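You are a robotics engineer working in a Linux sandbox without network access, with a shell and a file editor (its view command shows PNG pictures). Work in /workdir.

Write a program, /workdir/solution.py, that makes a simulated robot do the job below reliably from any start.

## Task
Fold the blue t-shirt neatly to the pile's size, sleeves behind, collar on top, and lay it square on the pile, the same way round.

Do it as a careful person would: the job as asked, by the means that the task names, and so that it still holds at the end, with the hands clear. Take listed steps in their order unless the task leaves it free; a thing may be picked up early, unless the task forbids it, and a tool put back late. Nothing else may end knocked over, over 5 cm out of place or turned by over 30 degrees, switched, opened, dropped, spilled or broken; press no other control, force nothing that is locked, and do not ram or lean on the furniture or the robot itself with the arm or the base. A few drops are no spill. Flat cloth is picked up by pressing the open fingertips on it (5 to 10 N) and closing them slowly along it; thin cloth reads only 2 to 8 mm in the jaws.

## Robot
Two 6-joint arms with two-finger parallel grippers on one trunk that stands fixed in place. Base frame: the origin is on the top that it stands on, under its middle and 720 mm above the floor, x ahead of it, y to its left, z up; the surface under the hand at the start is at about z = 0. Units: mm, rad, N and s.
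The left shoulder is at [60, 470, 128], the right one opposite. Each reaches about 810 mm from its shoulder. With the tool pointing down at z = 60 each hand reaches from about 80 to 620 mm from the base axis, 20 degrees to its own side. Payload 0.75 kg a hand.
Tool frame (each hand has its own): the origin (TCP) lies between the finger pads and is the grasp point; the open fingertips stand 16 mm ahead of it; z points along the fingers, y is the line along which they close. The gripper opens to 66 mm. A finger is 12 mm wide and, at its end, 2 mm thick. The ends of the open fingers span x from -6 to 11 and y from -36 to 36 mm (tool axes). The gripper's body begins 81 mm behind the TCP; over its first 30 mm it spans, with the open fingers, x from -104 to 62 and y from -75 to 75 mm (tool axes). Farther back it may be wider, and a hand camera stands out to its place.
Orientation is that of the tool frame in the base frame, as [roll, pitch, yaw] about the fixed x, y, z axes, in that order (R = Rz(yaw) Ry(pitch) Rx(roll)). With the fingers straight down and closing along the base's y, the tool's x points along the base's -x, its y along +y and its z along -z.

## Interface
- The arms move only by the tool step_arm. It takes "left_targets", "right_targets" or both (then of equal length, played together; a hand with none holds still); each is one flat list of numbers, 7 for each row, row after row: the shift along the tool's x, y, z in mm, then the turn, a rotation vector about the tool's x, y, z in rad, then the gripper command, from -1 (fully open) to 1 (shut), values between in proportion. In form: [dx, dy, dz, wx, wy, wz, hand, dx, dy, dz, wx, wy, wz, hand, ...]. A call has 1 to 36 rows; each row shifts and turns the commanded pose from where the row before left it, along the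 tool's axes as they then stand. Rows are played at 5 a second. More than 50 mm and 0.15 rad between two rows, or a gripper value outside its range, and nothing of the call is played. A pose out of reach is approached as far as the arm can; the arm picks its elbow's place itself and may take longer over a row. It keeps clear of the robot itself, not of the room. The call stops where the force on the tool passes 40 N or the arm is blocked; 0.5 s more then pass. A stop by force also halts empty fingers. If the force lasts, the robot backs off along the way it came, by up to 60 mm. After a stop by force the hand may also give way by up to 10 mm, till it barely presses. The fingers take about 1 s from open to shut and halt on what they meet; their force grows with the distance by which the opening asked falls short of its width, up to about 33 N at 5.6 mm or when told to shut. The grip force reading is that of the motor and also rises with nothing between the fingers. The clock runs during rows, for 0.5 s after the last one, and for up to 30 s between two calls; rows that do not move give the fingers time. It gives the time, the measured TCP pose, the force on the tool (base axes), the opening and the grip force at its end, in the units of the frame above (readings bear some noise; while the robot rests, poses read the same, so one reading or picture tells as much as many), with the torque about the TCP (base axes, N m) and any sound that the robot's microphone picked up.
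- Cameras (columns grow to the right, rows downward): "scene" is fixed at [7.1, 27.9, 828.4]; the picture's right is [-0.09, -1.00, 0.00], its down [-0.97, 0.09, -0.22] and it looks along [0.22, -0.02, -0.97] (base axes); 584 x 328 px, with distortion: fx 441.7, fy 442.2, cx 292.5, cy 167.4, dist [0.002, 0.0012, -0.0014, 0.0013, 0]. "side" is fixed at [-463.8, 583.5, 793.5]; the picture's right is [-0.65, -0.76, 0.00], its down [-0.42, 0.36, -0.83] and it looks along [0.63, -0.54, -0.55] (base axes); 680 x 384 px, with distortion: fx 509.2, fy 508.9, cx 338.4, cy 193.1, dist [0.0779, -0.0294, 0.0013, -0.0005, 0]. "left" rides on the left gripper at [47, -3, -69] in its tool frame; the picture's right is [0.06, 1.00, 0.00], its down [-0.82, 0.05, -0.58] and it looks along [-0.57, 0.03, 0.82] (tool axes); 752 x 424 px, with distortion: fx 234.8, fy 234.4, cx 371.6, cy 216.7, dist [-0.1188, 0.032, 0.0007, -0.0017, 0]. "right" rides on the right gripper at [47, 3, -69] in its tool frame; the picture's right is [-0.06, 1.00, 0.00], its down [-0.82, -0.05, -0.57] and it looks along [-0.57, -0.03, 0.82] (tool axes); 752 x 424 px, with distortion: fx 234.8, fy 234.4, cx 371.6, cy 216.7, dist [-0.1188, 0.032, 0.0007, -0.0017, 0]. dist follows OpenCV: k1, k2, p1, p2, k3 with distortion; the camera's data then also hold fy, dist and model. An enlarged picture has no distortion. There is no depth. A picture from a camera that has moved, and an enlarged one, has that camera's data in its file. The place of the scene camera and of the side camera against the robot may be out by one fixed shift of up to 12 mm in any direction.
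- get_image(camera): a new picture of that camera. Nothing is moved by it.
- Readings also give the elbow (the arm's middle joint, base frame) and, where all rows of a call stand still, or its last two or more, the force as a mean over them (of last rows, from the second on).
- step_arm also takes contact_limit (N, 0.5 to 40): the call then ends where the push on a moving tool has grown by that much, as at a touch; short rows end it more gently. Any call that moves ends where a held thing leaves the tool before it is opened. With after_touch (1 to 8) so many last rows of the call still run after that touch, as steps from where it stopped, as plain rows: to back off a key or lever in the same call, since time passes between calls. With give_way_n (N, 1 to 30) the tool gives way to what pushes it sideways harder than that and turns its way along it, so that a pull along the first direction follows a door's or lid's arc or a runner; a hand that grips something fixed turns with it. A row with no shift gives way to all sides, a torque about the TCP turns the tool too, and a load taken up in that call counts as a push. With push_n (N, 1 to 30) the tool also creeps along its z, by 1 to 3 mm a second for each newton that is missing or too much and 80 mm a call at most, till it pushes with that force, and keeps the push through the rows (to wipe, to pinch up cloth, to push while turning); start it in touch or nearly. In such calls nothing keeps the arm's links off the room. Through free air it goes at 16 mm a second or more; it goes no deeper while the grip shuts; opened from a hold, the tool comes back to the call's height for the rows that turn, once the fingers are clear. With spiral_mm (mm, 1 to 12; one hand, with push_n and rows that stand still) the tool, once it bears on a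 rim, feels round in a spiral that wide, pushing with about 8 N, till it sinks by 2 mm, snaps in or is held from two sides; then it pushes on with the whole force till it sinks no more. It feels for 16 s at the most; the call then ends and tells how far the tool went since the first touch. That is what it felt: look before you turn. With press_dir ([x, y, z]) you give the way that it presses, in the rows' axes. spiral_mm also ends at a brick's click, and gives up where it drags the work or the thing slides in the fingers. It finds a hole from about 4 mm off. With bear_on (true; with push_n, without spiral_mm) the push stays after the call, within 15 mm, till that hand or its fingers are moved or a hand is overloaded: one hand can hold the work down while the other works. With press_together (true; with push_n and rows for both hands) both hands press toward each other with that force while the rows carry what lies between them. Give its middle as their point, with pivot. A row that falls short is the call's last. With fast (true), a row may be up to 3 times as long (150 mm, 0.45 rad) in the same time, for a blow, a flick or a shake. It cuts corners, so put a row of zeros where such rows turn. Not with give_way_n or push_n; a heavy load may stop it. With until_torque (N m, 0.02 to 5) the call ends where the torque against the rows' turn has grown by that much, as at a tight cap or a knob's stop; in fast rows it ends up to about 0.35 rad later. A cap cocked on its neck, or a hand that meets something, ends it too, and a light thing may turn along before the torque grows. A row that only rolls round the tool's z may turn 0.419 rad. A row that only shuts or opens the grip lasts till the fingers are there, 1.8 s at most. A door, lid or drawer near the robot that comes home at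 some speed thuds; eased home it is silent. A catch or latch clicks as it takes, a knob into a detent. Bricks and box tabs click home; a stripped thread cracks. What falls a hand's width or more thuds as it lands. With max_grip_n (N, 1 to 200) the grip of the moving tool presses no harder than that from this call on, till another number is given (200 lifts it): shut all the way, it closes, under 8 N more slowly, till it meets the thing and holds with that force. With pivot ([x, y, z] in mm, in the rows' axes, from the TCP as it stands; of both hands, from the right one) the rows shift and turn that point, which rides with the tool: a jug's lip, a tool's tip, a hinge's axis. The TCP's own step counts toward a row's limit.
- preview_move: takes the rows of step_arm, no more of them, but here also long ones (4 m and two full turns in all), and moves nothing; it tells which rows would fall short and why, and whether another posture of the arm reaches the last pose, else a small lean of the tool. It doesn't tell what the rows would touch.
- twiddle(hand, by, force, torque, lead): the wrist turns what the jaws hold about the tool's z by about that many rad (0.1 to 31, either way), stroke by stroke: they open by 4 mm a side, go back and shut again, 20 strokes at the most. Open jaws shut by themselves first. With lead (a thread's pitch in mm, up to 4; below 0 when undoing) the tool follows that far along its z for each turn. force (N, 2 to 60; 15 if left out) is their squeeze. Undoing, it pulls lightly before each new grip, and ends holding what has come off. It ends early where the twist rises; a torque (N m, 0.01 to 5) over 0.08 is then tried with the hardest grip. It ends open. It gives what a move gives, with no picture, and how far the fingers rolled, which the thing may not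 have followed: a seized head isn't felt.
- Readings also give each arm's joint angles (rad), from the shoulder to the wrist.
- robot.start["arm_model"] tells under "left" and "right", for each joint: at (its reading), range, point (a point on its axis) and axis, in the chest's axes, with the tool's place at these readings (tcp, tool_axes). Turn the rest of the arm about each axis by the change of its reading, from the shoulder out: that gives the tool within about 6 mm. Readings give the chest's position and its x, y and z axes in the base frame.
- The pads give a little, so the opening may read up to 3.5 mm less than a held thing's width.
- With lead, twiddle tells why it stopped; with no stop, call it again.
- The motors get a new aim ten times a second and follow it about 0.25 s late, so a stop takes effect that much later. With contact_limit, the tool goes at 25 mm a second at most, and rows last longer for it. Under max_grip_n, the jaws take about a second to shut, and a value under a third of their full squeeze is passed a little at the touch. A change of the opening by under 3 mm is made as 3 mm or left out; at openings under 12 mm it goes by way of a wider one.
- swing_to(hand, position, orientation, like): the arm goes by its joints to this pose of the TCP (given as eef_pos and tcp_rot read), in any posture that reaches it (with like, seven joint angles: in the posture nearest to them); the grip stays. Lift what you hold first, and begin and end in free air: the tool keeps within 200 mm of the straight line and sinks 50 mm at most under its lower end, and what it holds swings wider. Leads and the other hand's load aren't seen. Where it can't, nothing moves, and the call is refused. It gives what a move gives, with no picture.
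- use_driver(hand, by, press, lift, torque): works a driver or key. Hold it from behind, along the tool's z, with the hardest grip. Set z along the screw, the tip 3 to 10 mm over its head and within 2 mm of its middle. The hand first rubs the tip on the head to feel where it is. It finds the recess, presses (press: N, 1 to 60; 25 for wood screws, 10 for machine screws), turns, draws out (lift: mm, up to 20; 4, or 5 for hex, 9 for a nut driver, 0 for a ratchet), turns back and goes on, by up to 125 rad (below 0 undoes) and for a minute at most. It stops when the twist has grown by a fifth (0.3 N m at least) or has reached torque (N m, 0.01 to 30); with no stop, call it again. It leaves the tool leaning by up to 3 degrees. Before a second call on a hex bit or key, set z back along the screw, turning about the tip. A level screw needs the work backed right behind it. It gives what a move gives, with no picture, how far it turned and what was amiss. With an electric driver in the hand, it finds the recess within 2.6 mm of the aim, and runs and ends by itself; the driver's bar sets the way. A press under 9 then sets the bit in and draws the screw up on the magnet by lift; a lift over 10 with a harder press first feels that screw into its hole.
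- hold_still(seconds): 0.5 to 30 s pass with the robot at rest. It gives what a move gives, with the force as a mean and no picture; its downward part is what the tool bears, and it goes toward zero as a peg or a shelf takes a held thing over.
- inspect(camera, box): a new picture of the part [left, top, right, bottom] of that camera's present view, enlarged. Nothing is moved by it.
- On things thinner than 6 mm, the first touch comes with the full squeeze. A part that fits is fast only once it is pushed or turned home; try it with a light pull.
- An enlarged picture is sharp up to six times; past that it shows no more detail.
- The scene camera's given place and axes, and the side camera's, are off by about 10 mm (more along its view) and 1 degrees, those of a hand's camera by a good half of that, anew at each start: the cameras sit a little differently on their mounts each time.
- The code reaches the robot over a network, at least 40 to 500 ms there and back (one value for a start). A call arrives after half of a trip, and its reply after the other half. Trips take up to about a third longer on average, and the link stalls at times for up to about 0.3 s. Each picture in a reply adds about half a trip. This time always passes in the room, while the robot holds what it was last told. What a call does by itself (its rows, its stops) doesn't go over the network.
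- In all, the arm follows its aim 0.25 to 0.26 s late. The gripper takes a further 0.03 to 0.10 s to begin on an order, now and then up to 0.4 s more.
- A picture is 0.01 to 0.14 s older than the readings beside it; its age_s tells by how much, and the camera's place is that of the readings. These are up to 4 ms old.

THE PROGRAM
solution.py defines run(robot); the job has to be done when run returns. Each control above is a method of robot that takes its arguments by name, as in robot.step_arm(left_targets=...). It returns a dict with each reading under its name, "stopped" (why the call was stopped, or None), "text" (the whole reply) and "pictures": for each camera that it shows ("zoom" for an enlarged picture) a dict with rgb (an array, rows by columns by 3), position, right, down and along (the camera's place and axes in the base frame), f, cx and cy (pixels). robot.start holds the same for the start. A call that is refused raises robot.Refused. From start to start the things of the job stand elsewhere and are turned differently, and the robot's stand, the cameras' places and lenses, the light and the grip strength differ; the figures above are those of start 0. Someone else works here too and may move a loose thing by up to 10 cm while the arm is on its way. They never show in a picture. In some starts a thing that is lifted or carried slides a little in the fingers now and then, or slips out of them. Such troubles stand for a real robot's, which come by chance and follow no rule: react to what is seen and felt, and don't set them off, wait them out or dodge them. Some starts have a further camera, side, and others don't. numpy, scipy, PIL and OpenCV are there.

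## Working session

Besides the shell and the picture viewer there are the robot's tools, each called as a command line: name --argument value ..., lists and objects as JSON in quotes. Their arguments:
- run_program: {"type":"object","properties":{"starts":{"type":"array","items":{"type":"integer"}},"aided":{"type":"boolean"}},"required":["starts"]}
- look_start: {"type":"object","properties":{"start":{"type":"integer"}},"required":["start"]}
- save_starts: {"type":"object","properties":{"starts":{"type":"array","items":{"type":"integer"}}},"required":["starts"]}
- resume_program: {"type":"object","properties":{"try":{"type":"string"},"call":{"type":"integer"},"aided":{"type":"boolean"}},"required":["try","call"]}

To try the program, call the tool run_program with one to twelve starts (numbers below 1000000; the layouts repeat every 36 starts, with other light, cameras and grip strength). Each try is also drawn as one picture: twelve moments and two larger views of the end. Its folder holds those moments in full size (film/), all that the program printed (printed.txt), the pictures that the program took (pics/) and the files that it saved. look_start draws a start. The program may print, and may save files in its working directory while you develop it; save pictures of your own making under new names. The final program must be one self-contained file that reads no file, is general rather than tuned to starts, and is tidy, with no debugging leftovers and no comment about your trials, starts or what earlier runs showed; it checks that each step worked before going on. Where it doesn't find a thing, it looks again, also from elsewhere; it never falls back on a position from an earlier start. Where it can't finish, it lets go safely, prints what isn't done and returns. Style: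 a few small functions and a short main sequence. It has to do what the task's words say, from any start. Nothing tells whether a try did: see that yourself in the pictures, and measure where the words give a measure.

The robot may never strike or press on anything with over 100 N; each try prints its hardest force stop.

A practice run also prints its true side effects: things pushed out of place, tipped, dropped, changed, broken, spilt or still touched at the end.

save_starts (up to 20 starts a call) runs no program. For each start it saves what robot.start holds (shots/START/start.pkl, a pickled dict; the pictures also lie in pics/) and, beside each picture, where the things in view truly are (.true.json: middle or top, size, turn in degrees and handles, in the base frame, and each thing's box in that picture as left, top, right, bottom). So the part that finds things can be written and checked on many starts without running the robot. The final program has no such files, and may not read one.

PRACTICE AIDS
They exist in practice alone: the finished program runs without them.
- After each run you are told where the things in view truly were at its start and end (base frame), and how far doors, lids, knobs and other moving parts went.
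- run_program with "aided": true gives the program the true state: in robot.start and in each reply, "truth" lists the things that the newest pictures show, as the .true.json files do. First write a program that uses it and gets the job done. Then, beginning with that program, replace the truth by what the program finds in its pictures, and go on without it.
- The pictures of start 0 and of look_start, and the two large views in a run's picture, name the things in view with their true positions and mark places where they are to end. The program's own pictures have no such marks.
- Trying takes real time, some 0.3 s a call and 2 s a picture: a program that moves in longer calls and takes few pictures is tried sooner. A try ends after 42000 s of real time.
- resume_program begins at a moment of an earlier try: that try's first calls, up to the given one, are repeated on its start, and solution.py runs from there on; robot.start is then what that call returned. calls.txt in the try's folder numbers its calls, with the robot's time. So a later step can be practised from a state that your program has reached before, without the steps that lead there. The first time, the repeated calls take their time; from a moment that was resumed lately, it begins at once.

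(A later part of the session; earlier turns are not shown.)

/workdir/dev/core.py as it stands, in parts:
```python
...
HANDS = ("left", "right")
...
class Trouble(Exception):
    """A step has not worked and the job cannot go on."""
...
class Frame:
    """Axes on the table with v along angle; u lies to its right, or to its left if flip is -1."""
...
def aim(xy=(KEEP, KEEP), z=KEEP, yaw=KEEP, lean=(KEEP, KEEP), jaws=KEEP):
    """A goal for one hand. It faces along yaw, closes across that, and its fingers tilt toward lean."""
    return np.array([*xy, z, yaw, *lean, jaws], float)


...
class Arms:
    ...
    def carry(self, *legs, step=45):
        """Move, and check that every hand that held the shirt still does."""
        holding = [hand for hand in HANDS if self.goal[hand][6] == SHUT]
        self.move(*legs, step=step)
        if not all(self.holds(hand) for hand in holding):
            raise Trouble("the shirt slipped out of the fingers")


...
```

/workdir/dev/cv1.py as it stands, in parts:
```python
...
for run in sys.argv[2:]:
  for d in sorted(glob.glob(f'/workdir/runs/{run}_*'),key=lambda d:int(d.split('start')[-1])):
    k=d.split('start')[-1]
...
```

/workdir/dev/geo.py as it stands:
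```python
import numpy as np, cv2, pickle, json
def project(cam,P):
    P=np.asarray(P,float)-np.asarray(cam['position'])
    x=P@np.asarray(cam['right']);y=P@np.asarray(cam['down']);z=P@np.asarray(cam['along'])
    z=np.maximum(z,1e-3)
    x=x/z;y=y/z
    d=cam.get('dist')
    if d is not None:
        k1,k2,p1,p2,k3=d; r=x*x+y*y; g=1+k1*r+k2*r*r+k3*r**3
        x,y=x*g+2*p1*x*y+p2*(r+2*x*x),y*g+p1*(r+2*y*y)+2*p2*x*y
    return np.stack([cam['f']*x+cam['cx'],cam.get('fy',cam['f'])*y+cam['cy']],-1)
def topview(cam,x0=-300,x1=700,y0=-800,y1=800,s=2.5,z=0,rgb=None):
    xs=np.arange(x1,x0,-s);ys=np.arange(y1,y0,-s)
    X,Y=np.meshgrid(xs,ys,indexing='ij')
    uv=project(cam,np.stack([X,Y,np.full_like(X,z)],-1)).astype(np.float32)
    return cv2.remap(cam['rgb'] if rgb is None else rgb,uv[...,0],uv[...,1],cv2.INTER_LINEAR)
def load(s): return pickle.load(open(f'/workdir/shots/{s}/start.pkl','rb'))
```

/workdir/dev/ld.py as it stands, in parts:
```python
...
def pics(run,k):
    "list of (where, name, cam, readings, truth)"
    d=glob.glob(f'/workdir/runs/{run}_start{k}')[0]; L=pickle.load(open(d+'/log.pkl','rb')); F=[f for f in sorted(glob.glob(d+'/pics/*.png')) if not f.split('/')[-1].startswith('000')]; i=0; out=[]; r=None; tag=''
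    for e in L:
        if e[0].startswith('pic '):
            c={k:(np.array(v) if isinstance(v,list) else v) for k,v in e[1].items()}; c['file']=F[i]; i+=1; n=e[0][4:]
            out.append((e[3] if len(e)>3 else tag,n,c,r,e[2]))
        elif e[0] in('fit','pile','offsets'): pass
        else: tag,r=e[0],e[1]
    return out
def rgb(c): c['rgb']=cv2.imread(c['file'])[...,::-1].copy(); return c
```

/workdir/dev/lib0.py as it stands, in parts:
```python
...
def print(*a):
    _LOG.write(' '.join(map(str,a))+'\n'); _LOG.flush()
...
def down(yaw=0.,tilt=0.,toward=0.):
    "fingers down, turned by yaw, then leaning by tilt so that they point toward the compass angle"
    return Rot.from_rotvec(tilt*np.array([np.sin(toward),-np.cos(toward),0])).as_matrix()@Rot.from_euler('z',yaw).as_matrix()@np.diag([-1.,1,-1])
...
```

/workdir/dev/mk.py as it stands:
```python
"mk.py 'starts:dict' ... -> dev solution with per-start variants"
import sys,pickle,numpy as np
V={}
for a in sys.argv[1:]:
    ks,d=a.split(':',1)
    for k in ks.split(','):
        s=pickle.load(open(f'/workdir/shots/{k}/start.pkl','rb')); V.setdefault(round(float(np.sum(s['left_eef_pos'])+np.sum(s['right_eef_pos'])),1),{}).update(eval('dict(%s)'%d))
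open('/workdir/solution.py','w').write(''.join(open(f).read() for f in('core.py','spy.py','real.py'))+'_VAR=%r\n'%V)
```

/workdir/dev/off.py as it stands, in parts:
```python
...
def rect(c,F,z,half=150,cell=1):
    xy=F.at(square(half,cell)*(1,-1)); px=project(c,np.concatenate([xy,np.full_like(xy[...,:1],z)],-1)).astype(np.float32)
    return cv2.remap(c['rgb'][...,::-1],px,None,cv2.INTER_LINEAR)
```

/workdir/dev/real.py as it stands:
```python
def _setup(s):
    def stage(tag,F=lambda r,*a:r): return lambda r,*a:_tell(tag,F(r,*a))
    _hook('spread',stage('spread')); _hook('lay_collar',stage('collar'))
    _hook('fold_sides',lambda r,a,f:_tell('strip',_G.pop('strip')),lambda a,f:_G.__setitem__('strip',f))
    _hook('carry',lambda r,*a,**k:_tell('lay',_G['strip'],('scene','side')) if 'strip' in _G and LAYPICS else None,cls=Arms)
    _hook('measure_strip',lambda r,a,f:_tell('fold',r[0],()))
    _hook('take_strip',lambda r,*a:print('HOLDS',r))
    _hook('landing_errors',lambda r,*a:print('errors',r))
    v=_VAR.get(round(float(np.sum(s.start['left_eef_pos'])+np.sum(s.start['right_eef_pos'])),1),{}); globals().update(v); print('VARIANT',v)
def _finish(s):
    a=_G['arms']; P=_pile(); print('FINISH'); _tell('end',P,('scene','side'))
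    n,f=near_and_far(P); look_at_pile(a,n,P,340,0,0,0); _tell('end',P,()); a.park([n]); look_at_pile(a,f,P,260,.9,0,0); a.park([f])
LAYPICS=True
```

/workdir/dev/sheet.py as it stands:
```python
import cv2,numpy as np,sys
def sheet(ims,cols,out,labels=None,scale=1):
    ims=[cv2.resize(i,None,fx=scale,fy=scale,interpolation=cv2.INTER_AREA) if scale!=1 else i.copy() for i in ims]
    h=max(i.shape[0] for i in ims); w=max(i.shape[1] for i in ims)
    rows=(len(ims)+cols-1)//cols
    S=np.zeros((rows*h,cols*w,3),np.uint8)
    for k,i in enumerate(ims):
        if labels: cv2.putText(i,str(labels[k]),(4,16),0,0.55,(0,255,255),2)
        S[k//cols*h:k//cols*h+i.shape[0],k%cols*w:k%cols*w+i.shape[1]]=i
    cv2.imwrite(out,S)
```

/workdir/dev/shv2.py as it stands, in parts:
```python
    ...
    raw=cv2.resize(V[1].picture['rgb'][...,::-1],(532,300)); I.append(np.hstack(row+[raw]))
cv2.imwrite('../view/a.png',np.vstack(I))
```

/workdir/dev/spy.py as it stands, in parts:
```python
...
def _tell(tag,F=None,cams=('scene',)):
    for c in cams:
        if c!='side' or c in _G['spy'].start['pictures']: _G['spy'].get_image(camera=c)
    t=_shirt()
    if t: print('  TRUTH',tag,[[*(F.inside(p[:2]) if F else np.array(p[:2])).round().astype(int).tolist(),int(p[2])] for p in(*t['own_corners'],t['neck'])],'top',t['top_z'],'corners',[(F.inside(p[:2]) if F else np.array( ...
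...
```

View /workdir/view/a.png

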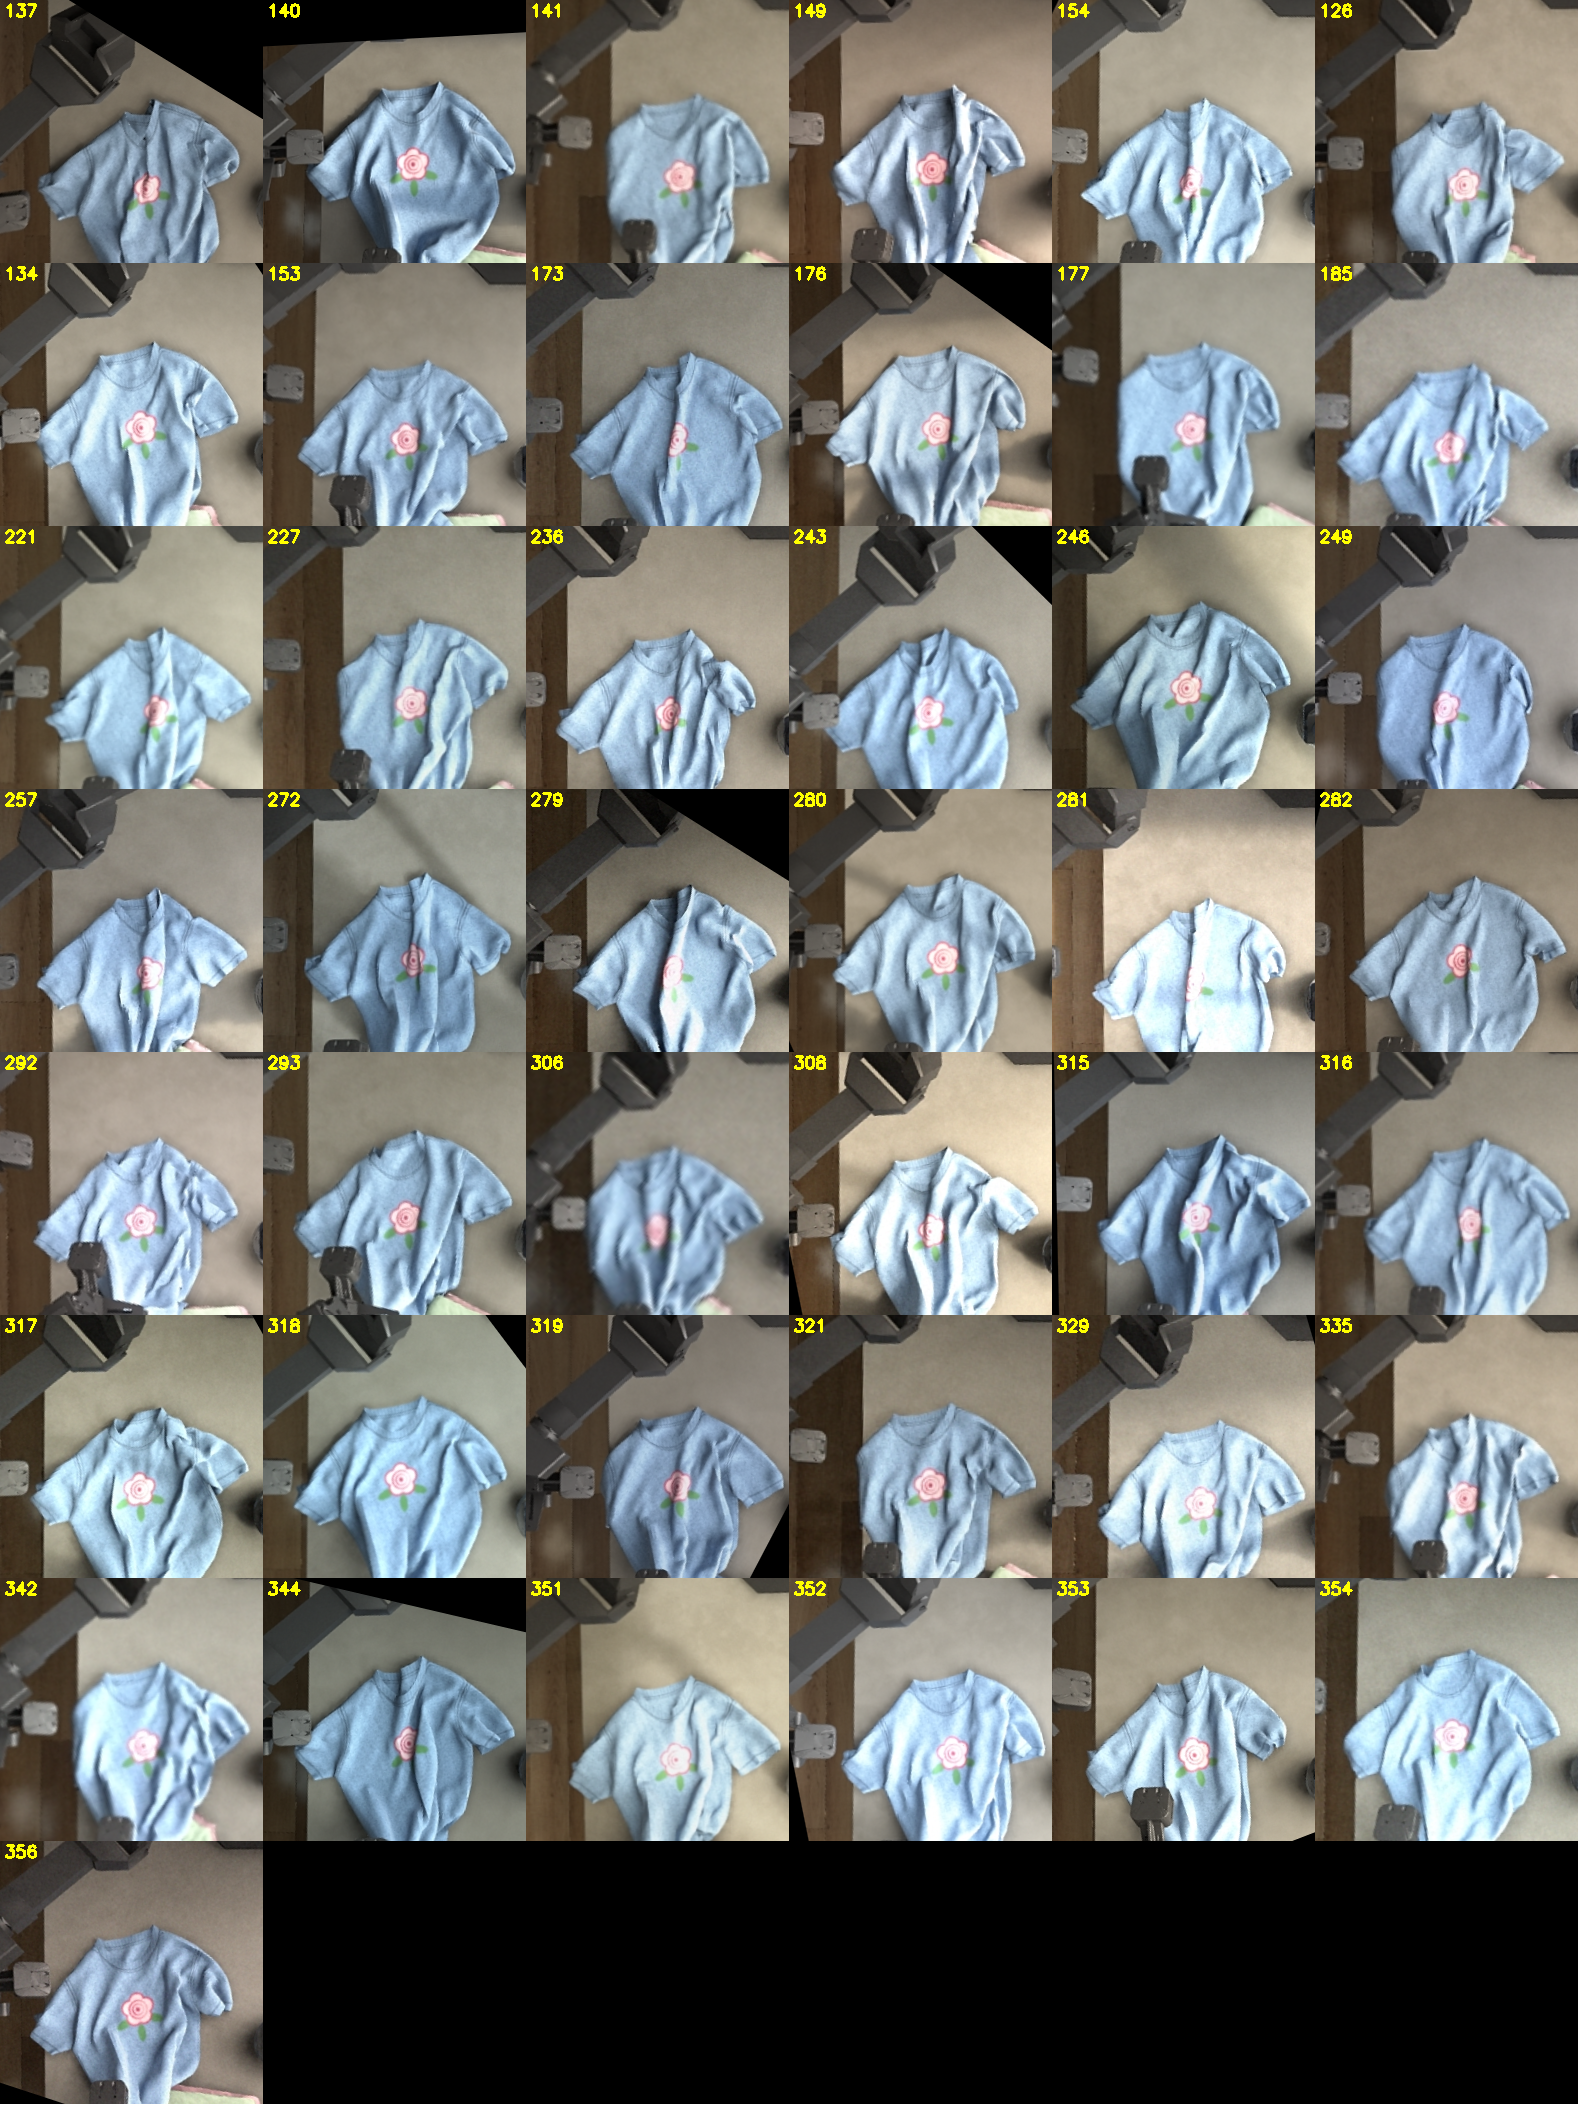

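```bash
cd /workdir/dev
for k in 4 5 9 10 11 18 20 26 27 28 29 30 31 32 33 1 2 12 13; do [ -f ../shots/$k/pics/000_side.png ] && echo -n "$k "; done; echo
cat > x43.py <<'E'
def lay_collar(arms, way):
    y, cuff = (-200, (180, 120)) if way > 0 else (0, (160, 105))
    def spot(ahead, left): return 282 + way * ahead, y + left
    def L(l,r,**p): return dict(left=aim(spot(*l[:2]),l[2]),right=aim(spot(*r[:2]),r[2]),**p)
    def tell(tag,cams=('scene',)): _REC.append(('lay',tag)); _tell(tag,Frame(spot(0,0),np.pi/2,way),cams)
    high=dict(left=aim(spot(-70, 215), 530, -np.pi / 2, (0, 0)), right=aim(spot(-70, -90), 430, np.pi / 2 * (1 + way), (0, 0)))
    back=L((-165,198,480),(-160,-120,405),step=25); down=L((-140,216,365),(-130,-100,290)); end=L((-20,360,150),(*cuff,70))
    first=[dict(left=aim(z=100), right=aim(z=200), step=30),
               dict(left=aim((270 + 40 * way, y + 170), 400, -np.pi / 2 * (1 + way / 2), (0, -0.3)),
                    right=aim((270 - 40 * way, y - 70), 300, np.pi / 2 * (1 + way / 2), (0, 0.2)))]
    V=dict(
      base=([back],[down,end]),
      wait=([back,dict(back,rows=12)],[down,end]),
      rev345=([L((-90,205,480),(-85,-112,405),step=25)],[L((-165,198,420),(-160,-120,345),step=20),end]),
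      rev300=([L((-70,205,480),(-65,-112,405),step=25)],[L((-165,198,375),(-160,-120,300),step=20),end]),
      straight=([back],[L((-165,198,455),(-160,-120,380),step=20),end]),
      flat=([back],[L((-150,205,415),(-145,-112,340),step=25),L((-30,270,300),(30,-40,240)),end]),
      square=([back],[down,L((50,385,150),(*cuff,70))]),
      level=([L((-165,205,440),(-160,-120,420),step=25)],[L((-140,222,320),(-130,-100,300)),end]),
      steep=([L((-165,180,520),(-160,-120,395),step=25)],[L((-140,198,410),(-130,-100,285)),end]),
    )
    for i,name in enumerate(ORDER):
        a,b=V[name if name!='split' else 'base']
        arms.carry(*(first if i==0 else [L((-20,300,330),(80,20,260),step=35)]),high,*a)
        if name=='split':
            tell('hang',('scene','side')); arms.carry(down,step=35); tell('down',('scene','side'))
            for s in(.33,.66):
                arms.carry({h:down[h]+s*(end[h]-down[h]) for h in HANDS},step=35); tell('mid',('scene','side'))
            arms.carry(end,step=35)
        else: arms.carry(*b,step=35)
        tell(name)
    raise Trouble('end of test')
def _finish(s): pass
LAYPICS=False
ORDER=['base']
E
python3 - <<'E'
import subprocess
names=['base','wait','rev345','rev300','straight','flat','square','level','steep']
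ks=[4,5,9,10,11,18,20,26,27,28]
a=[]
for i,k in enumerate(ks):
    o=[names[(i+2*j)%9] for j in range(6)]
    a.append(f'{k}:ORDER={o}')
print(a)
open('/tmp/a43','w').write('\n'.join(a))
E
```

```text
4 5 9 10 11 18 20 26 27 28 29 30 31 32 33 1 2 12 13 
["4:ORDER=['base', 'rev345', 'straight', 'square', 'steep', 'wait']", "5:ORDER=['wait', 'rev300', 'flat', 'level', 'base', 'rev345']", "9:ORDER=['rev345', 'straight', 'square', 'steep', 'wait', 'rev300']", "10:ORDER=['rev300', 'flat', 'level', 'base', 'rev345', 'straight']", "11:ORDER=['straight', 'square', 'steep', 'wait', 'rev300', 'flat']", "18:ORDER=['flat', 'level', 'base', 'rev345', 'straight', 'square']", "20:ORDER=['square', 'steep', 'wait', 'rev300', 'flat', 'level']", "26:ORDER=['level', 'base', 'rev345', 'straight', 'square', 'steep']", "27:ORDER=['steep', 'wait', 'rev300', 'flat', 'level', 'base']", "28:ORDER=['base', 'rev345', 'straight', 'square', 'steep', 'wait']"]
```

```bash
cd /workdir/dev; mapfile -t A < /tmp/a43; python3 mk.py "${A[@]}" "29:ORDER=['split','split','base']" "1:ORDER=['split','split','base']"; cat x43.py >> ../solution.py; python3 fake.py 4 2>/dev/null | tail -3; tail -5 /tmp/log.txt; grep -c VARIANT /tmp/log.txt; grep VARIANT /tmp/log.txt
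```

```text
86 park wall 0 clock 136.2 
    l cmd [215. 370. 324.] off [ 0.5 -1.4 -4. ] rot [ 1.   0.7 -0.1] tilt 12 cross 0 F [0.3, -0.3, -0.3] w 66.0 gf 0
    r cmd [ 213. -371.  319.] off [ 2.9  3.2 -1.2] rot [-1.8  1.8  0.1] tilt 11 cross 2 F [0.5, -0.2, -0.3] w 66.0 gf 0
WARN lay_collar/baser:-11
total wall 4
1
VARIANT {'ORDER': ['base', 'rev345', 'straight', 'square', 'steep', 'wait']}
```

run_program --starts '[4,5,9,10,11,18,20,26,27,28,29,1]' --aided true

```text
start 4: the program ran to its end; ended at 172 s after 88 calls; force stops 0; side effects: none; picture: runs/043_start4/film.png
truly, at the start (base frame, mm): blue t-shirt middle [202.0, -61.0, 25.0], its own corners (two of the hem, then the upper outer ends) [[240.0, -75.0, 2.0], [199.0, -27.0, 39.0], [178.0, 46.0, 18.0], [255.0, -166.0, 1.0]], the middle of its top edge [82.0, -9.0, 5.0], 22% lying open; folded t-shirt middle [163.0, 210.0, 31.0], turned 91.0 degrees
truly, at the end (base frame, mm): blue t-shirt middle [282.0, -14.0, 10.0], its own corners (two of the hem, then the upper outer ends) [[311.0, 187.0, 2.0], [238.0, 118.0, 25.0], [79.0, -75.0, 1.0], [458.0, -69.0, -13.0]], the middle of its top edge [279.0, -205.0, 2.0], 68% lying open; folded t-shirt middle [163.0, 210.0, 31.0], turned 91.0 degrees; folded t-shirt middle [153.0, 206.0, 10.0], turned 88.0 degrees

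start 5: the program ran to its end; ended at 173 s after 88 calls; force stops 0; side effects: none; picture: runs/043_start5/film.png
truly, at the start (base frame, mm): blue t-shirt middle [161.0, -160.0, 25.0], its own corners (two of the hem, then the upper outer ends) [[201.0, -168.0, 2.0], [153.0, -126.0, 39.0], [122.0, -58.0, 18.0], [229.0, -255.0, 1.0]], the middle of its top edge [34.0, -127.0, 5.0], 23% lying open; folded t-shirt middle [140.0, 219.0, 31.0], turned 62.0 degrees
truly, at the end (base frame, mm): blue t-shirt middle [278.0, 2.0, 10.0], its own corners (two of the hem, then the upper outer ends) [[302.0, 200.0, 2.0], [205.0, 144.0, 50.0], [72.0, -91.0, 1.0], [460.0, -73.0, -9.0]], the middle of its top edge [270.0, -184.0, 15.0], 67% lying open; folded t-shirt middle [140.0, 219.0, 31.0], turned 62.0 degrees; folded t-shirt middle [132.0, 216.0, 10.0], turned 59.0 degrees

start 9: the program ran to its end; ended at 159 s after 86 calls; force stops 0; side effects: none; picture: runs/043_start9/film.png
truly, at the start (base frame, mm): blue t-shirt middle [189.0, -71.0, 25.0], its own corners (two of the hem, then the upper outer ends) [[225.0, -91.0, 2.0], [192.0, -36.0, 39.0], [183.0, 38.0, 18.0], [225.0, -182.0, 1.0]], the middle of its top edge [79.0, -1.0, 5.0], 23% lying open; folded t-shirt middle [170.0, 185.0, 31.0], turned 89.0 degrees; folded t-shirt middle [160.0, 183.0, 10.0], turned 87.0 degrees
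truly, at the end (base frame, mm): blue t-shirt middle [267.0, -16.0, 14.0], its own corners (two of the hem, then the upper outer ends) [[287.0, 192.0, 2.0], [188.0, 110.0, 44.0], [126.0, -66.0, 1.0], [465.0, -71.0, -5.0]], the middle of its top edge [266.0, -194.0, 2.0], 66% lying open; folded t-shirt middle [170.0, 185.0, 31.0], turned 89.0 degrees; folded t-shirt middle [160.0, 183.0, 10.0], turned 87.0 degrees

start 10: the program ran to its end; ended at 169 s after 86 calls; force stops 0; side effects: none; picture: runs/043_start10/film.png
truly, at the start (base frame, mm): blue t-shirt middle [193.0, -71.0, 25.0], its own corners (two of the hem, then the upper outer ends) [[223.0, -99.0, 2.0], [204.0, -38.0, 39.0], [212.0, 36.0, 18.0], [203.0, -188.0, 1.0]], the middle of its top edge [102.0, 23.0, 5.0], 23% lying open; folded t-shirt middle [231.0, 267.0, 31.0], turned 85.0 degrees; folded t-shirt middle [221.0, 268.0, 10.0], turned 82.0 degrees
truly, at the end (base frame, mm): blue t-shirt middle [276.0, 1.0, 9.0], its own corners (two of the hem, then the upper outer ends) [[308.0, 169.0, 45.0], [242.0, 167.0, 11.0], [70.0, -59.0, 4.0], [465.0, -55.0, -13.0]], the middle of its top edge [271.0, -192.0, 5.0], 68% lying open; folded t-shirt middle [231.0, 267.0, 31.0], turned 85.0 degrees; folded t-shirt middle [221.0, 268.0, 10.0], turned 82.0 degrees

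start 11: the program ran to its end; ended at 182 s after 86 calls; force stops 0; side effects: none; picture: runs/043_start11/film.png
truly, at the start (base frame, mm): blue t-shirt middle [199.0, -123.0, 25.0], its own corners (two of the hem, then the upper outer ends) [[228.0, -151.0, 2.0], [210.0, -90.0, 39.0], [221.0, -16.0, 18.0], [205.0, -240.0, 1.0]], the middle of its top edge [110.0, -26.0, 5.0], 23% lying open; folded t-shirt middle [127.0, 233.0, 31.0], turned 117.0 degrees; folded t-shirt middle [121.0, 228.0, 10.0], turned 115.0 degrees
truly, at the end (base frame, mm): blue t-shirt middle [280.0, -14.0, 5.0], its own corners (two of the hem, then the upper outer ends) [[292.0, 183.0, 2.0], [288.0, 125.0, 2.0], [76.0, -94.0, 1.0], [414.0, -53.0, -56.0]], the middle of its top edge [269.0, -199.0, 2.0], 62% lying open; folded t-shirt middle [127.0, 233.0, 31.0], turned 117.0 degrees; folded t-shirt middle [121.0, 228.0, 10.0], turned 115.0 degrees

start 18: the program ran to its end; ended at 161 s after 88 calls; force stops 0; side effects: none; picture: runs/043_start18/film.png
truly, at the start (base frame, mm): blue t-shirt middle [160.0, -99.0, 25.0], its own corners (two of the hem, then the upper outer ends) [[193.0, -123.0, 2.0], [167.0, -65.0, 39.0], [168.0, 10.0, 18.0], [181.0, -214.0, 1.0]], the middle of its top edge [60.0, -15.0, 5.0], 23% lying open; folded t-shirt middle [213.0, 203.0, 31.0], turned 118.0 degrees; folded t-shirt middle [207.0, 199.0, 10.0], turned 115.0 degrees
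truly, at the end (base frame, mm): blue t-shirt middle [297.0, 7.0, 1.0], its own corners (two of the hem, then the upper outer ends) [[354.0, 205.0, 2.0], [182.0, 142.0, 45.0], [79.0, -83.0, 1.0], [413.0, -76.0, -112.0]], the middle of its top edge [302.0, -179.0, 2.0], 66% lying open; folded t-shirt middle [213.0, 203.0, 31.0], turned 118.0 degrees; folded t-shirt middle [207.0, 199.0, 10.0], turned 115.0 degrees

start 20: the program ran to its end; ended at 165 s after 88 calls; force stops 0; side effects: none; picture: runs/043_start20/film.png
truly, at the start (base frame, mm): blue t-shirt middle [230.0, -15.0, 25.0], its own corners (two of the hem, then the upper outer ends) [[266.0, -33.0, 2.0], [231.0, 20.0, 39.0], [221.0, 94.0, 18.0], [269.0, -125.0, 1.0]], the middle of its top edge [117.0, 52.0, 5.0], 23% lying open; folded t-shirt middle [230.0, 285.0, 31.0], turned 103.0 degrees; folded t-shirt middle [220.0, 273.0, 10.0], turned 101.0 degrees
truly, at the end (base frame, mm): blue t-shirt middle [262.0, -6.0, 8.0], its own corners (two of the hem, then the upper outer ends) [[269.0, 194.0, 2.0], [204.0, 131.0, 2.0], [94.0, -106.0, 1.0], [459.0, -60.0, 6.0]], the middle of its top edge [254.0, -180.0, 2.0], 71% lying open; folded t-shirt middle [230.0, 285.0, 31.0], turned 103.0 degrees; folded t-shirt middle [220.0, 273.0, 10.0], turned 101.0 degrees

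start 26: the program ran to its end; ended at 193 s after 86 calls; force stops 0; side effects: none; picture: runs/043_start26/film.png
truly, at the start (base frame, mm): blue t-shirt middle [175.0, -92.0, 25.0], its own corners (two of the hem, then the upper outer ends) [[206.0, -119.0, 2.0], [185.0, -59.0, 39.0], [193.0, 16.0, 18.0], [186.0, -209.0, 1.0]], the middle of its top edge [82.0, 0.0, 5.0], 22% lying open; folded t-shirt middle [235.0, 181.0, 31.0], turned 83.0 degrees; folded t-shirt middle [225.0, 184.0, 10.0], turned 81.0 degrees
truly, at the end (base frame, mm): blue t-shirt middle [270.0, -1.0, 20.0], its own corners (two of the hem, then the upper outer ends) [[277.0, 181.0, 56.0], [178.0, 131.0, 43.0], [92.0, -20.0, 3.0], [459.0, -51.0, 1.0]], the middle of its top edge [257.0, -190.0, 2.0], 62% lying open; folded t-shirt middle [235.0, 181.0, 31.0], turned 83.0 degrees; folded t-shirt middle [225.0, 184.0, 10.0], turned 81.0 degrees

start 27: the program ran to its end; ended at 163 s after 86 calls; force stops 0; side effects: none; picture: runs/043_start27/film.png
truly, at the start (base frame, mm): blue t-shirt middle [226.0, -88.0, 25.0], its own corners (two of the hem, then the upper outer ends) [[255.0, -116.0, 2.0], [237.0, -55.0, 38.0], [248.0, 19.0, 18.0], [231.0, -205.0, 1.0]], the middle of its top edge [137.0, 9.0, 5.0], 23% lying open; folded t-shirt middle [260.0, 229.0, 31.0], turned 103.0 degrees; folded t-shirt middle [250.0, 216.0, 10.0], turned 100.0 degrees
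truly, at the end (base frame, mm): blue t-shirt middle [257.0, -11.0, 15.0], its own corners (two of the hem, then the upper outer ends) [[273.0, 180.0, 44.0], [158.0, 134.0, 5.0], [82.0, -72.0, 1.0], [455.0, -62.0, 2.0]], the middle of its top edge [266.0, -200.0, 2.0], 69% lying open; folded t-shirt middle [260.0, 229.0, 31.0], turned 103.0 degrees; folded t-shirt middle [250.0, 216.0, 10.0], turned 100.0 degrees

start 28: the program ran to its end; ended at 165 s after 86 calls; force stops 0; side effects: none; picture: runs/043_start28/film.png
truly, at the start (base frame, mm): blue t-shirt middle [178.0, -77.0, 25.0], its own corners (two of the hem, then the upper outer ends) [[213.0, -97.0, 2.0], [180.0, -42.0, 39.0], [172.0, 32.0, 18.0], [212.0, -189.0, 1.0]], the middle of its top edge [68.0, -6.0, 5.0], 22% lying open; folded t-shirt middle [273.0, 261.0, 31.0], turned 65.0 degrees; folded t-shirt middle [264.0, 257.0, 10.0], turned 63.0 degrees
truly, at the end (base frame, mm): blue t-shirt middle [270.0, -4.0, 10.0], its own corners (two of the hem, then the upper outer ends) [[271.0, 166.0, 40.0], [177.0, 168.0, 2.0], [68.0, -79.0, 1.0], [466.0, -74.0, -9.0]], the middle of its top edge [261.0, -180.0, 2.0], 65% lying open; folded t-shirt middle [273.0, 261.0, 31.0], turned 65.0 degrees; folded t-shirt middle [264.0, 257.0, 10.0], turned 63.0 degrees

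start 29: the program ran to its end; ended at 138 s after 101 calls; force stops 0; side effects: none; picture: runs/043_start29/film.png
truly, at the start (base frame, mm): blue t-shirt middle [203.0, -7.0, 25.0], its own corners (two of the hem, then the upper outer ends) [[240.0, -23.0, 2.0], [202.0, 28.0, 39.0], [186.0, 101.0, 18.0], [249.0, -114.0, 1.0]], the middle of its top edge [86.0, 52.0, 5.0], 23% lying open; folded t-shirt middle [243.0, 286.0, 31.0], turned 114.0 degrees; folded t-shirt middle [235.0, 279.0, 10.0], turned 112.0 degrees
truly, at the end (base frame, mm): blue t-shirt middle [270.0, -16.0, 9.0], its own corners (two of the hem, then the upper outer ends) [[310.0, 182.0, 2.0], [156.0, 141.0, 5.0], [76.0, -77.0, 2.0], [457.0, -72.0, -4.0]], the middle of its top edge [264.0, -204.0, 2.0], 66% lying open; folded t-shirt middle [243.0, 286.0, 31.0], turned 114.0 degrees; folded t-shirt middle [235.0, 279.0, 10.0], turned 112.0 degrees

start 1: the program ran to its end; ended at 136 s after 99 calls; force stops 0; side effects: none; picture: runs/043_start1/film.png
truly, at the start (base frame, mm): blue t-shirt middle [262.0, 71.0, 25.0], its own corners (two of the hem, then the upper outer ends) [[223.0, 80.0, 2.0], [270.0, 37.0, 39.0], [299.0, -32.0, 18.0], [197.0, 168.0, 1.0]], the middle of its top edge [388.0, 35.0, 5.0], 22% lying open; folded t-shirt middle [222.0, -250.0, 31.0], turned -65.0 degrees; folded t-shirt middle [229.0, -244.0, 10.0], turned -68.0 degrees
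truly, at the end (base frame, mm): blue t-shirt middle [316.0, 199.0, 8.0], its own corners (two of the hem, then the upper outer ends) [[364.0, 361.0, 2.0], [280.0, 399.0, 3.0], [97.0, 110.0, 1.0], [519.0, 126.0, 2.0]], the middle of its top edge [295.0, 6.0, 2.0], 71% lying open; folded t-shirt middle [222.0, -250.0, 31.0], turned -65.0 degrees; folded t-shirt middle [229.0, -244.0, 10.0], turned -68.0 degrees
```

```bash
cd /workdir/dev; cat ld.py | head -30; cat > lv43.py <<'E'
from off import *
# lv43.py RUN names... : scene views after each named lay
run=sys.argv[1]; rows={}
for d in sorted(glob.glob(f'/workdir/runs/{run}_*'),key=lambda d:int(d.split('start')[-1])):
    k=d.split('start')[-1]; L=pickle.load(open(d+'/log.pkl','rb')); tags=[e[1] for e in L if e[0]=='lay']
    P=[p for p in pics(run,k) if p[1]=='scene' and '_tell' in p[0] and 'lay_collar' in p[0]]
    for i,(t,p) in enumerate(zip(tags,P)):
        T=[x for x in p[4] if 'blue' in x['name']][0]; n=np.array(T['neck'])
        rows.setdefault(t,[]).append((f'{t} {k}.{i}',rect(rgb(p[2]),Frame(n[:2]+(0,95),-np.pi/2),8,200,1.8)[15:195],T))
names=sys.argv[2:] or list(rows); w=max(len(rows[n]) for n in names); out=[]
for n in names:
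    I=[]
    for lab,im,T in rows[n]:
        im=im.copy(); cv2.putText(im,lab,(2,12),0,.45,(0,255,255),1); I.append(im)
    out.append(np.hstack(I+[I[0]*0]*(w-len(I))))
cv2.imwrite('../view/a.png',np.vstack(out))
E
python3 lv43.py 043 base wait rev345 rev300 straight flat square level steep
```

```text
import pickle,glob,cv2,numpy as np,json
from scipy.spatial.transform import Rotation as Rot
def pics(run,k):
    "list of (where, name, cam, readings, truth)"
    d=glob.glob(f'/workdir/runs/{run}_start{k}')[0]; L=pickle.load(open(d+'/log.pkl','rb')); F=[f for f in sorted(glob.glob(d+'/pics/*.png')) if not f.split('/')[-1].startswith('000')]; i=0; out=[]; r=None; tag=''
    for e in L:
        if e[0].startswith('pic '):
            c={k:(np.array(v) if isinstance(v,list) else v) for k,v in e[1].items()}; c['file']=F[i]; i+=1; n=e[0][4:]
            out.append((e[3] if len(e)>3 else tag,n,c,r,e[2]))
        elif e[0] in('fit','pile','offsets'): pass
        else: tag,r=e[0],e[1]
    return out
def rgb(c): c['rgb']=cv2.imread(c['file'])[...,::-1].copy(); return c
```

View /workdir/view/a.png

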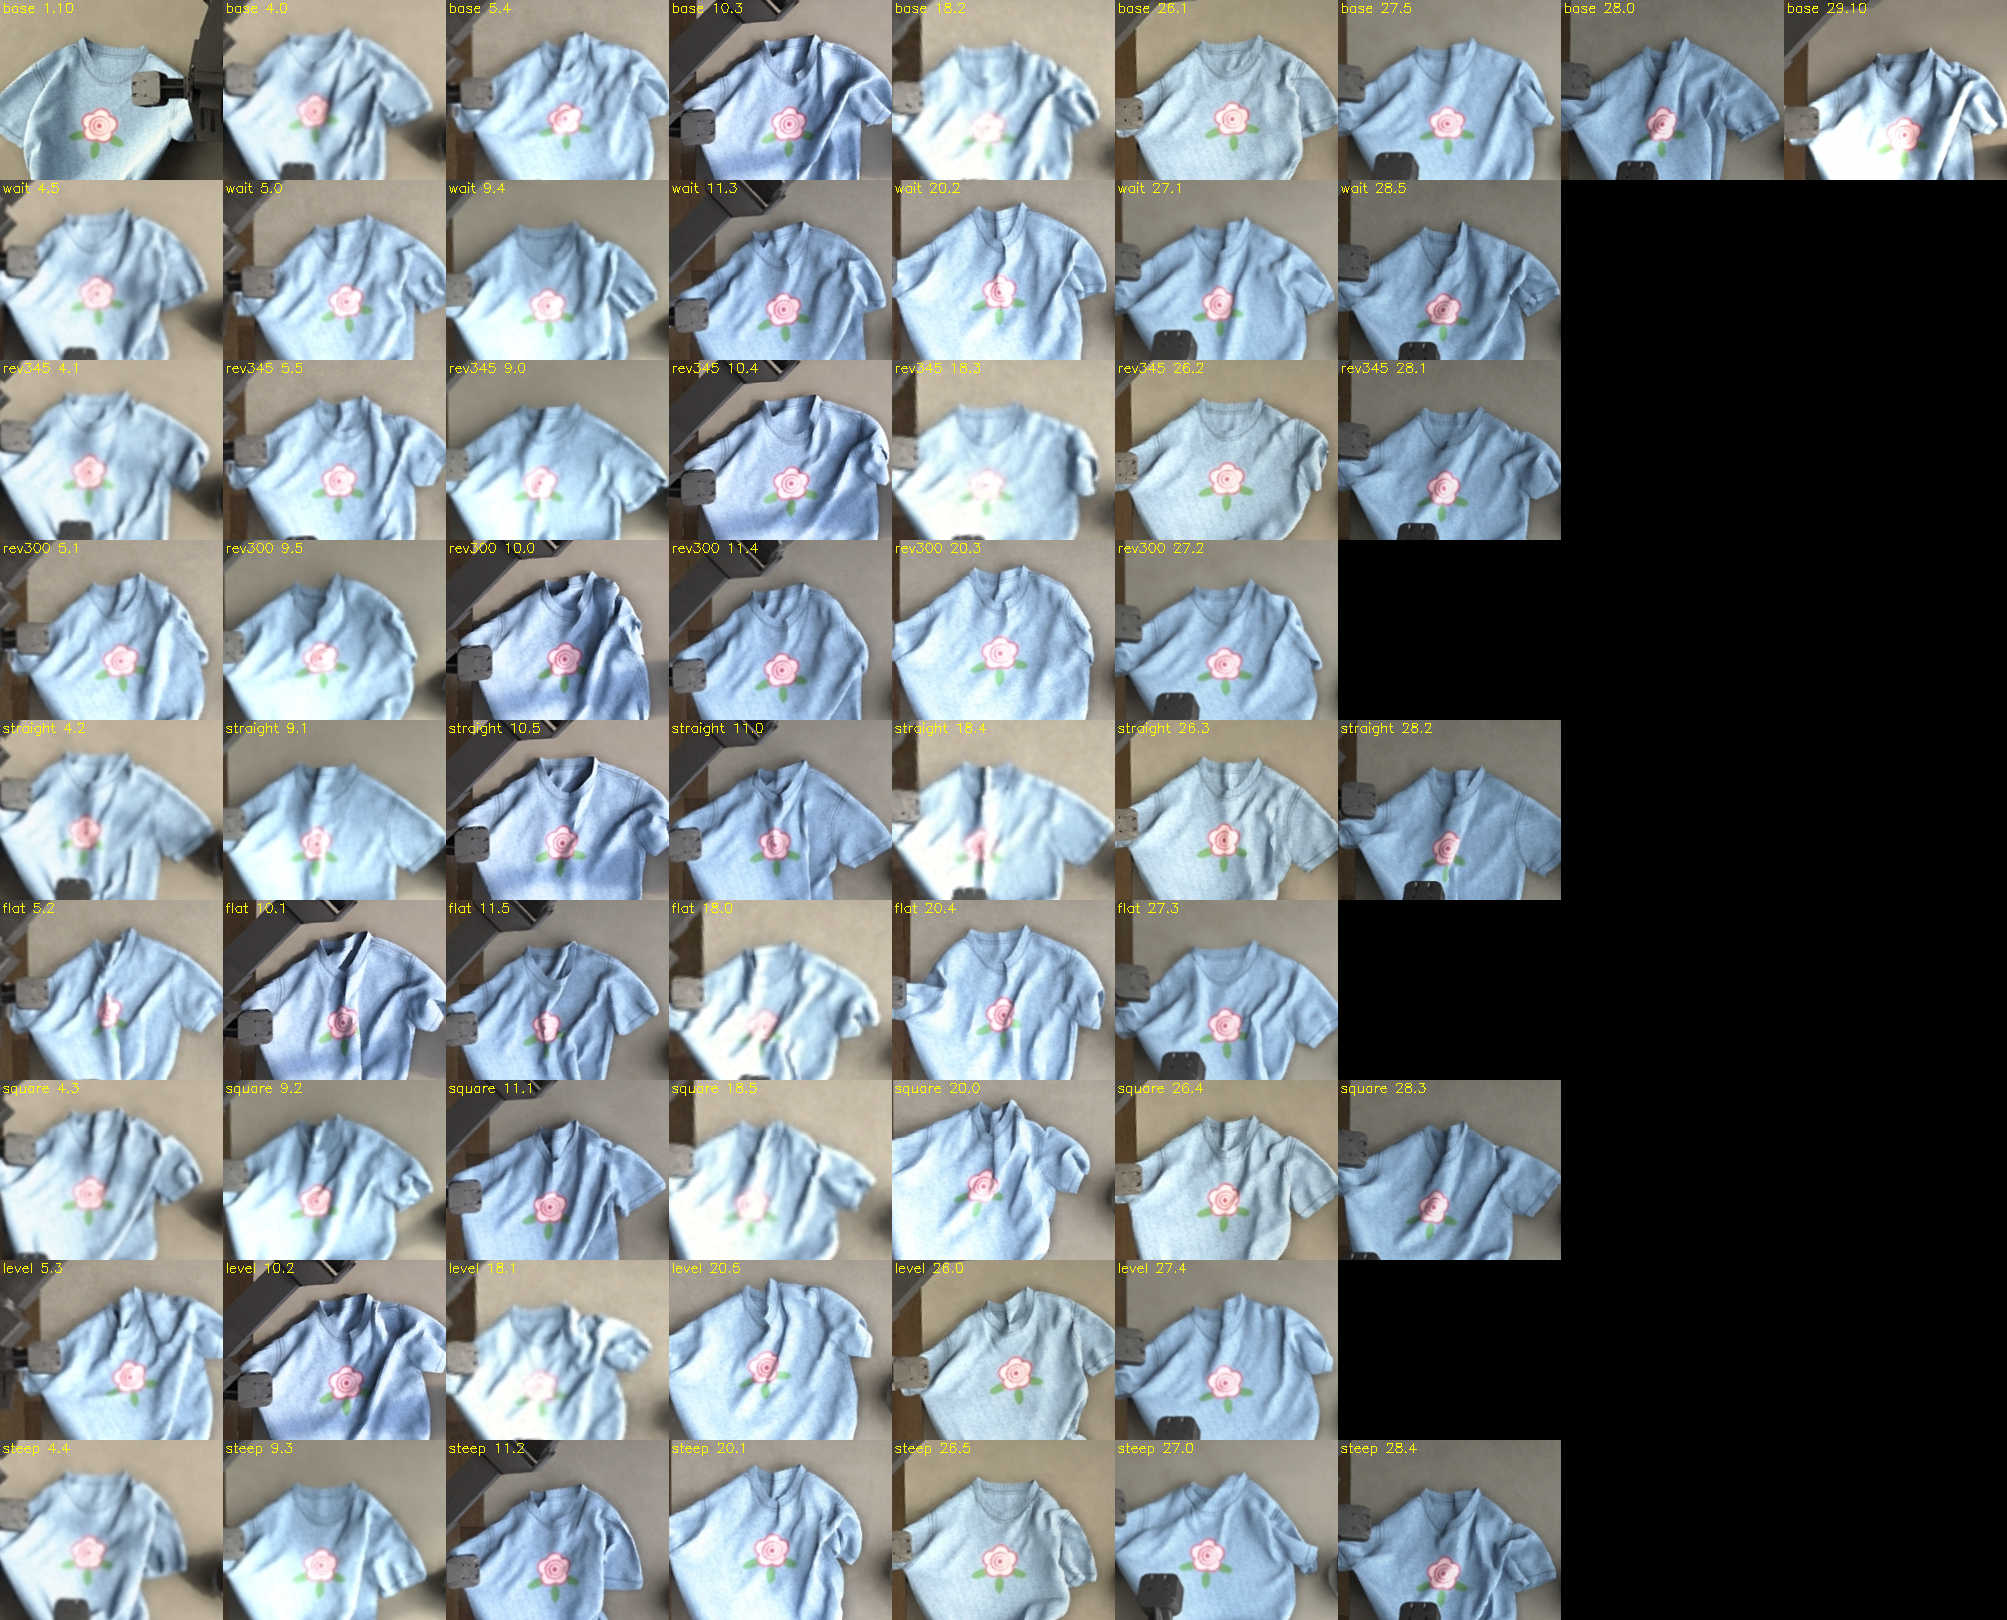

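```bash
cd /workdir/dev; cat > /tmp/sp.py <<'E'
from off import *
rows=[]
for k in(1,29):
    P=[p for p in pics('043',k) if '_tell' in p[0] and 'lay_collar' in p[0]]
    S=[p for p in P if p[1]=='side'][:4]; C=[p for p in P if p[1]=='scene'][:5]
    if S: rows.append(np.hstack([cv2.resize(cv2.imread(p[2]['file'])[20:340,130:580],(450,320)) for p in S]))
    rows.append(np.hstack([cv2.resize(cv2.imread(p[2]['file'])[0:320,(0 if k==1 else 110):][:,:450],(450,320)) for p in C[:4]]))
cv2.imwrite('../view/a.png',np.vstack(rows))
E
cp /tmp/sp.py sp.py; python3 sp.py; for k in 1 29; do grep -E "TRUTH (hang|down|mid|split)" ../runs/043_start$k/log.txt | head -5 | cut -c1-130; done
```

```text
  TRUTH hang [[-156, 229, 237], [-170, 213, 429], [-163, -102, 388], [-227, 123, 38], [-178, -77, 195]] top 477.0 corners [[-148, 
  TRUTH down [[-137, 272, 126], [-129, 234, 316], [-126, -89, 273], [-230, 141, 1], [-140, -61, 70]] top 372.0 corners [[-85, 232]
  TRUTH mid [[-124, 328, 56], [-87, 289, 250], [-26, -23, 204], [-230, 142, 1], [-58, -16, 4]] top 302.0 corners [[-13, -25], [-11
  TRUTH mid [[-76, 358, 2], [-45, 337, 180], [71, 43, 124], [-230, 142, 1], [-54, -10, 2]] top 231.0 corners [[84, 40], [-106, -25
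  TRUTH split [[-77, 358, 2], [-11, 387, 110], [168, 108, 55], [-225, 133, 1], [-8, 10, 2]] top 160.0 corners [[181, 106], [-59, -
  TRUTH hang [[-166, 186, 418], [-159, 212, 226], [-241, 104, 36], [-166, -120, 384], [-199, -82, 164]] top 474.0 corners [[-141, 
  TRUTH down [[-135, 218, 305], [-167, 254, 118], [-228, 120, 3], [-138, -100, 268], [-165, -50, 46]] top 363.0 corners [[-113, -1
  TRUTH mid [[-97, 278, 239], [-140, 329, 58], [-228, 120, 2], [-38, -27, 194], [-138, -11, 25]] top 300.0 corners [[-12, -30], [-
  TRUTH mid [[-58, 329, 171], [-112, 363, 6], [-228, 120, 2], [64, 48, 120], [-93, 0, 18]] top 230.0 corners [[90, 45], [-95, 366]
  TRUTH split [[-21, 377, 98], [-110, 361, 2], [-228, 118, 3], [163, 126, 45], [-12, 1, 2]] top 156.0 corners [[189, 124], [-64, 3
```

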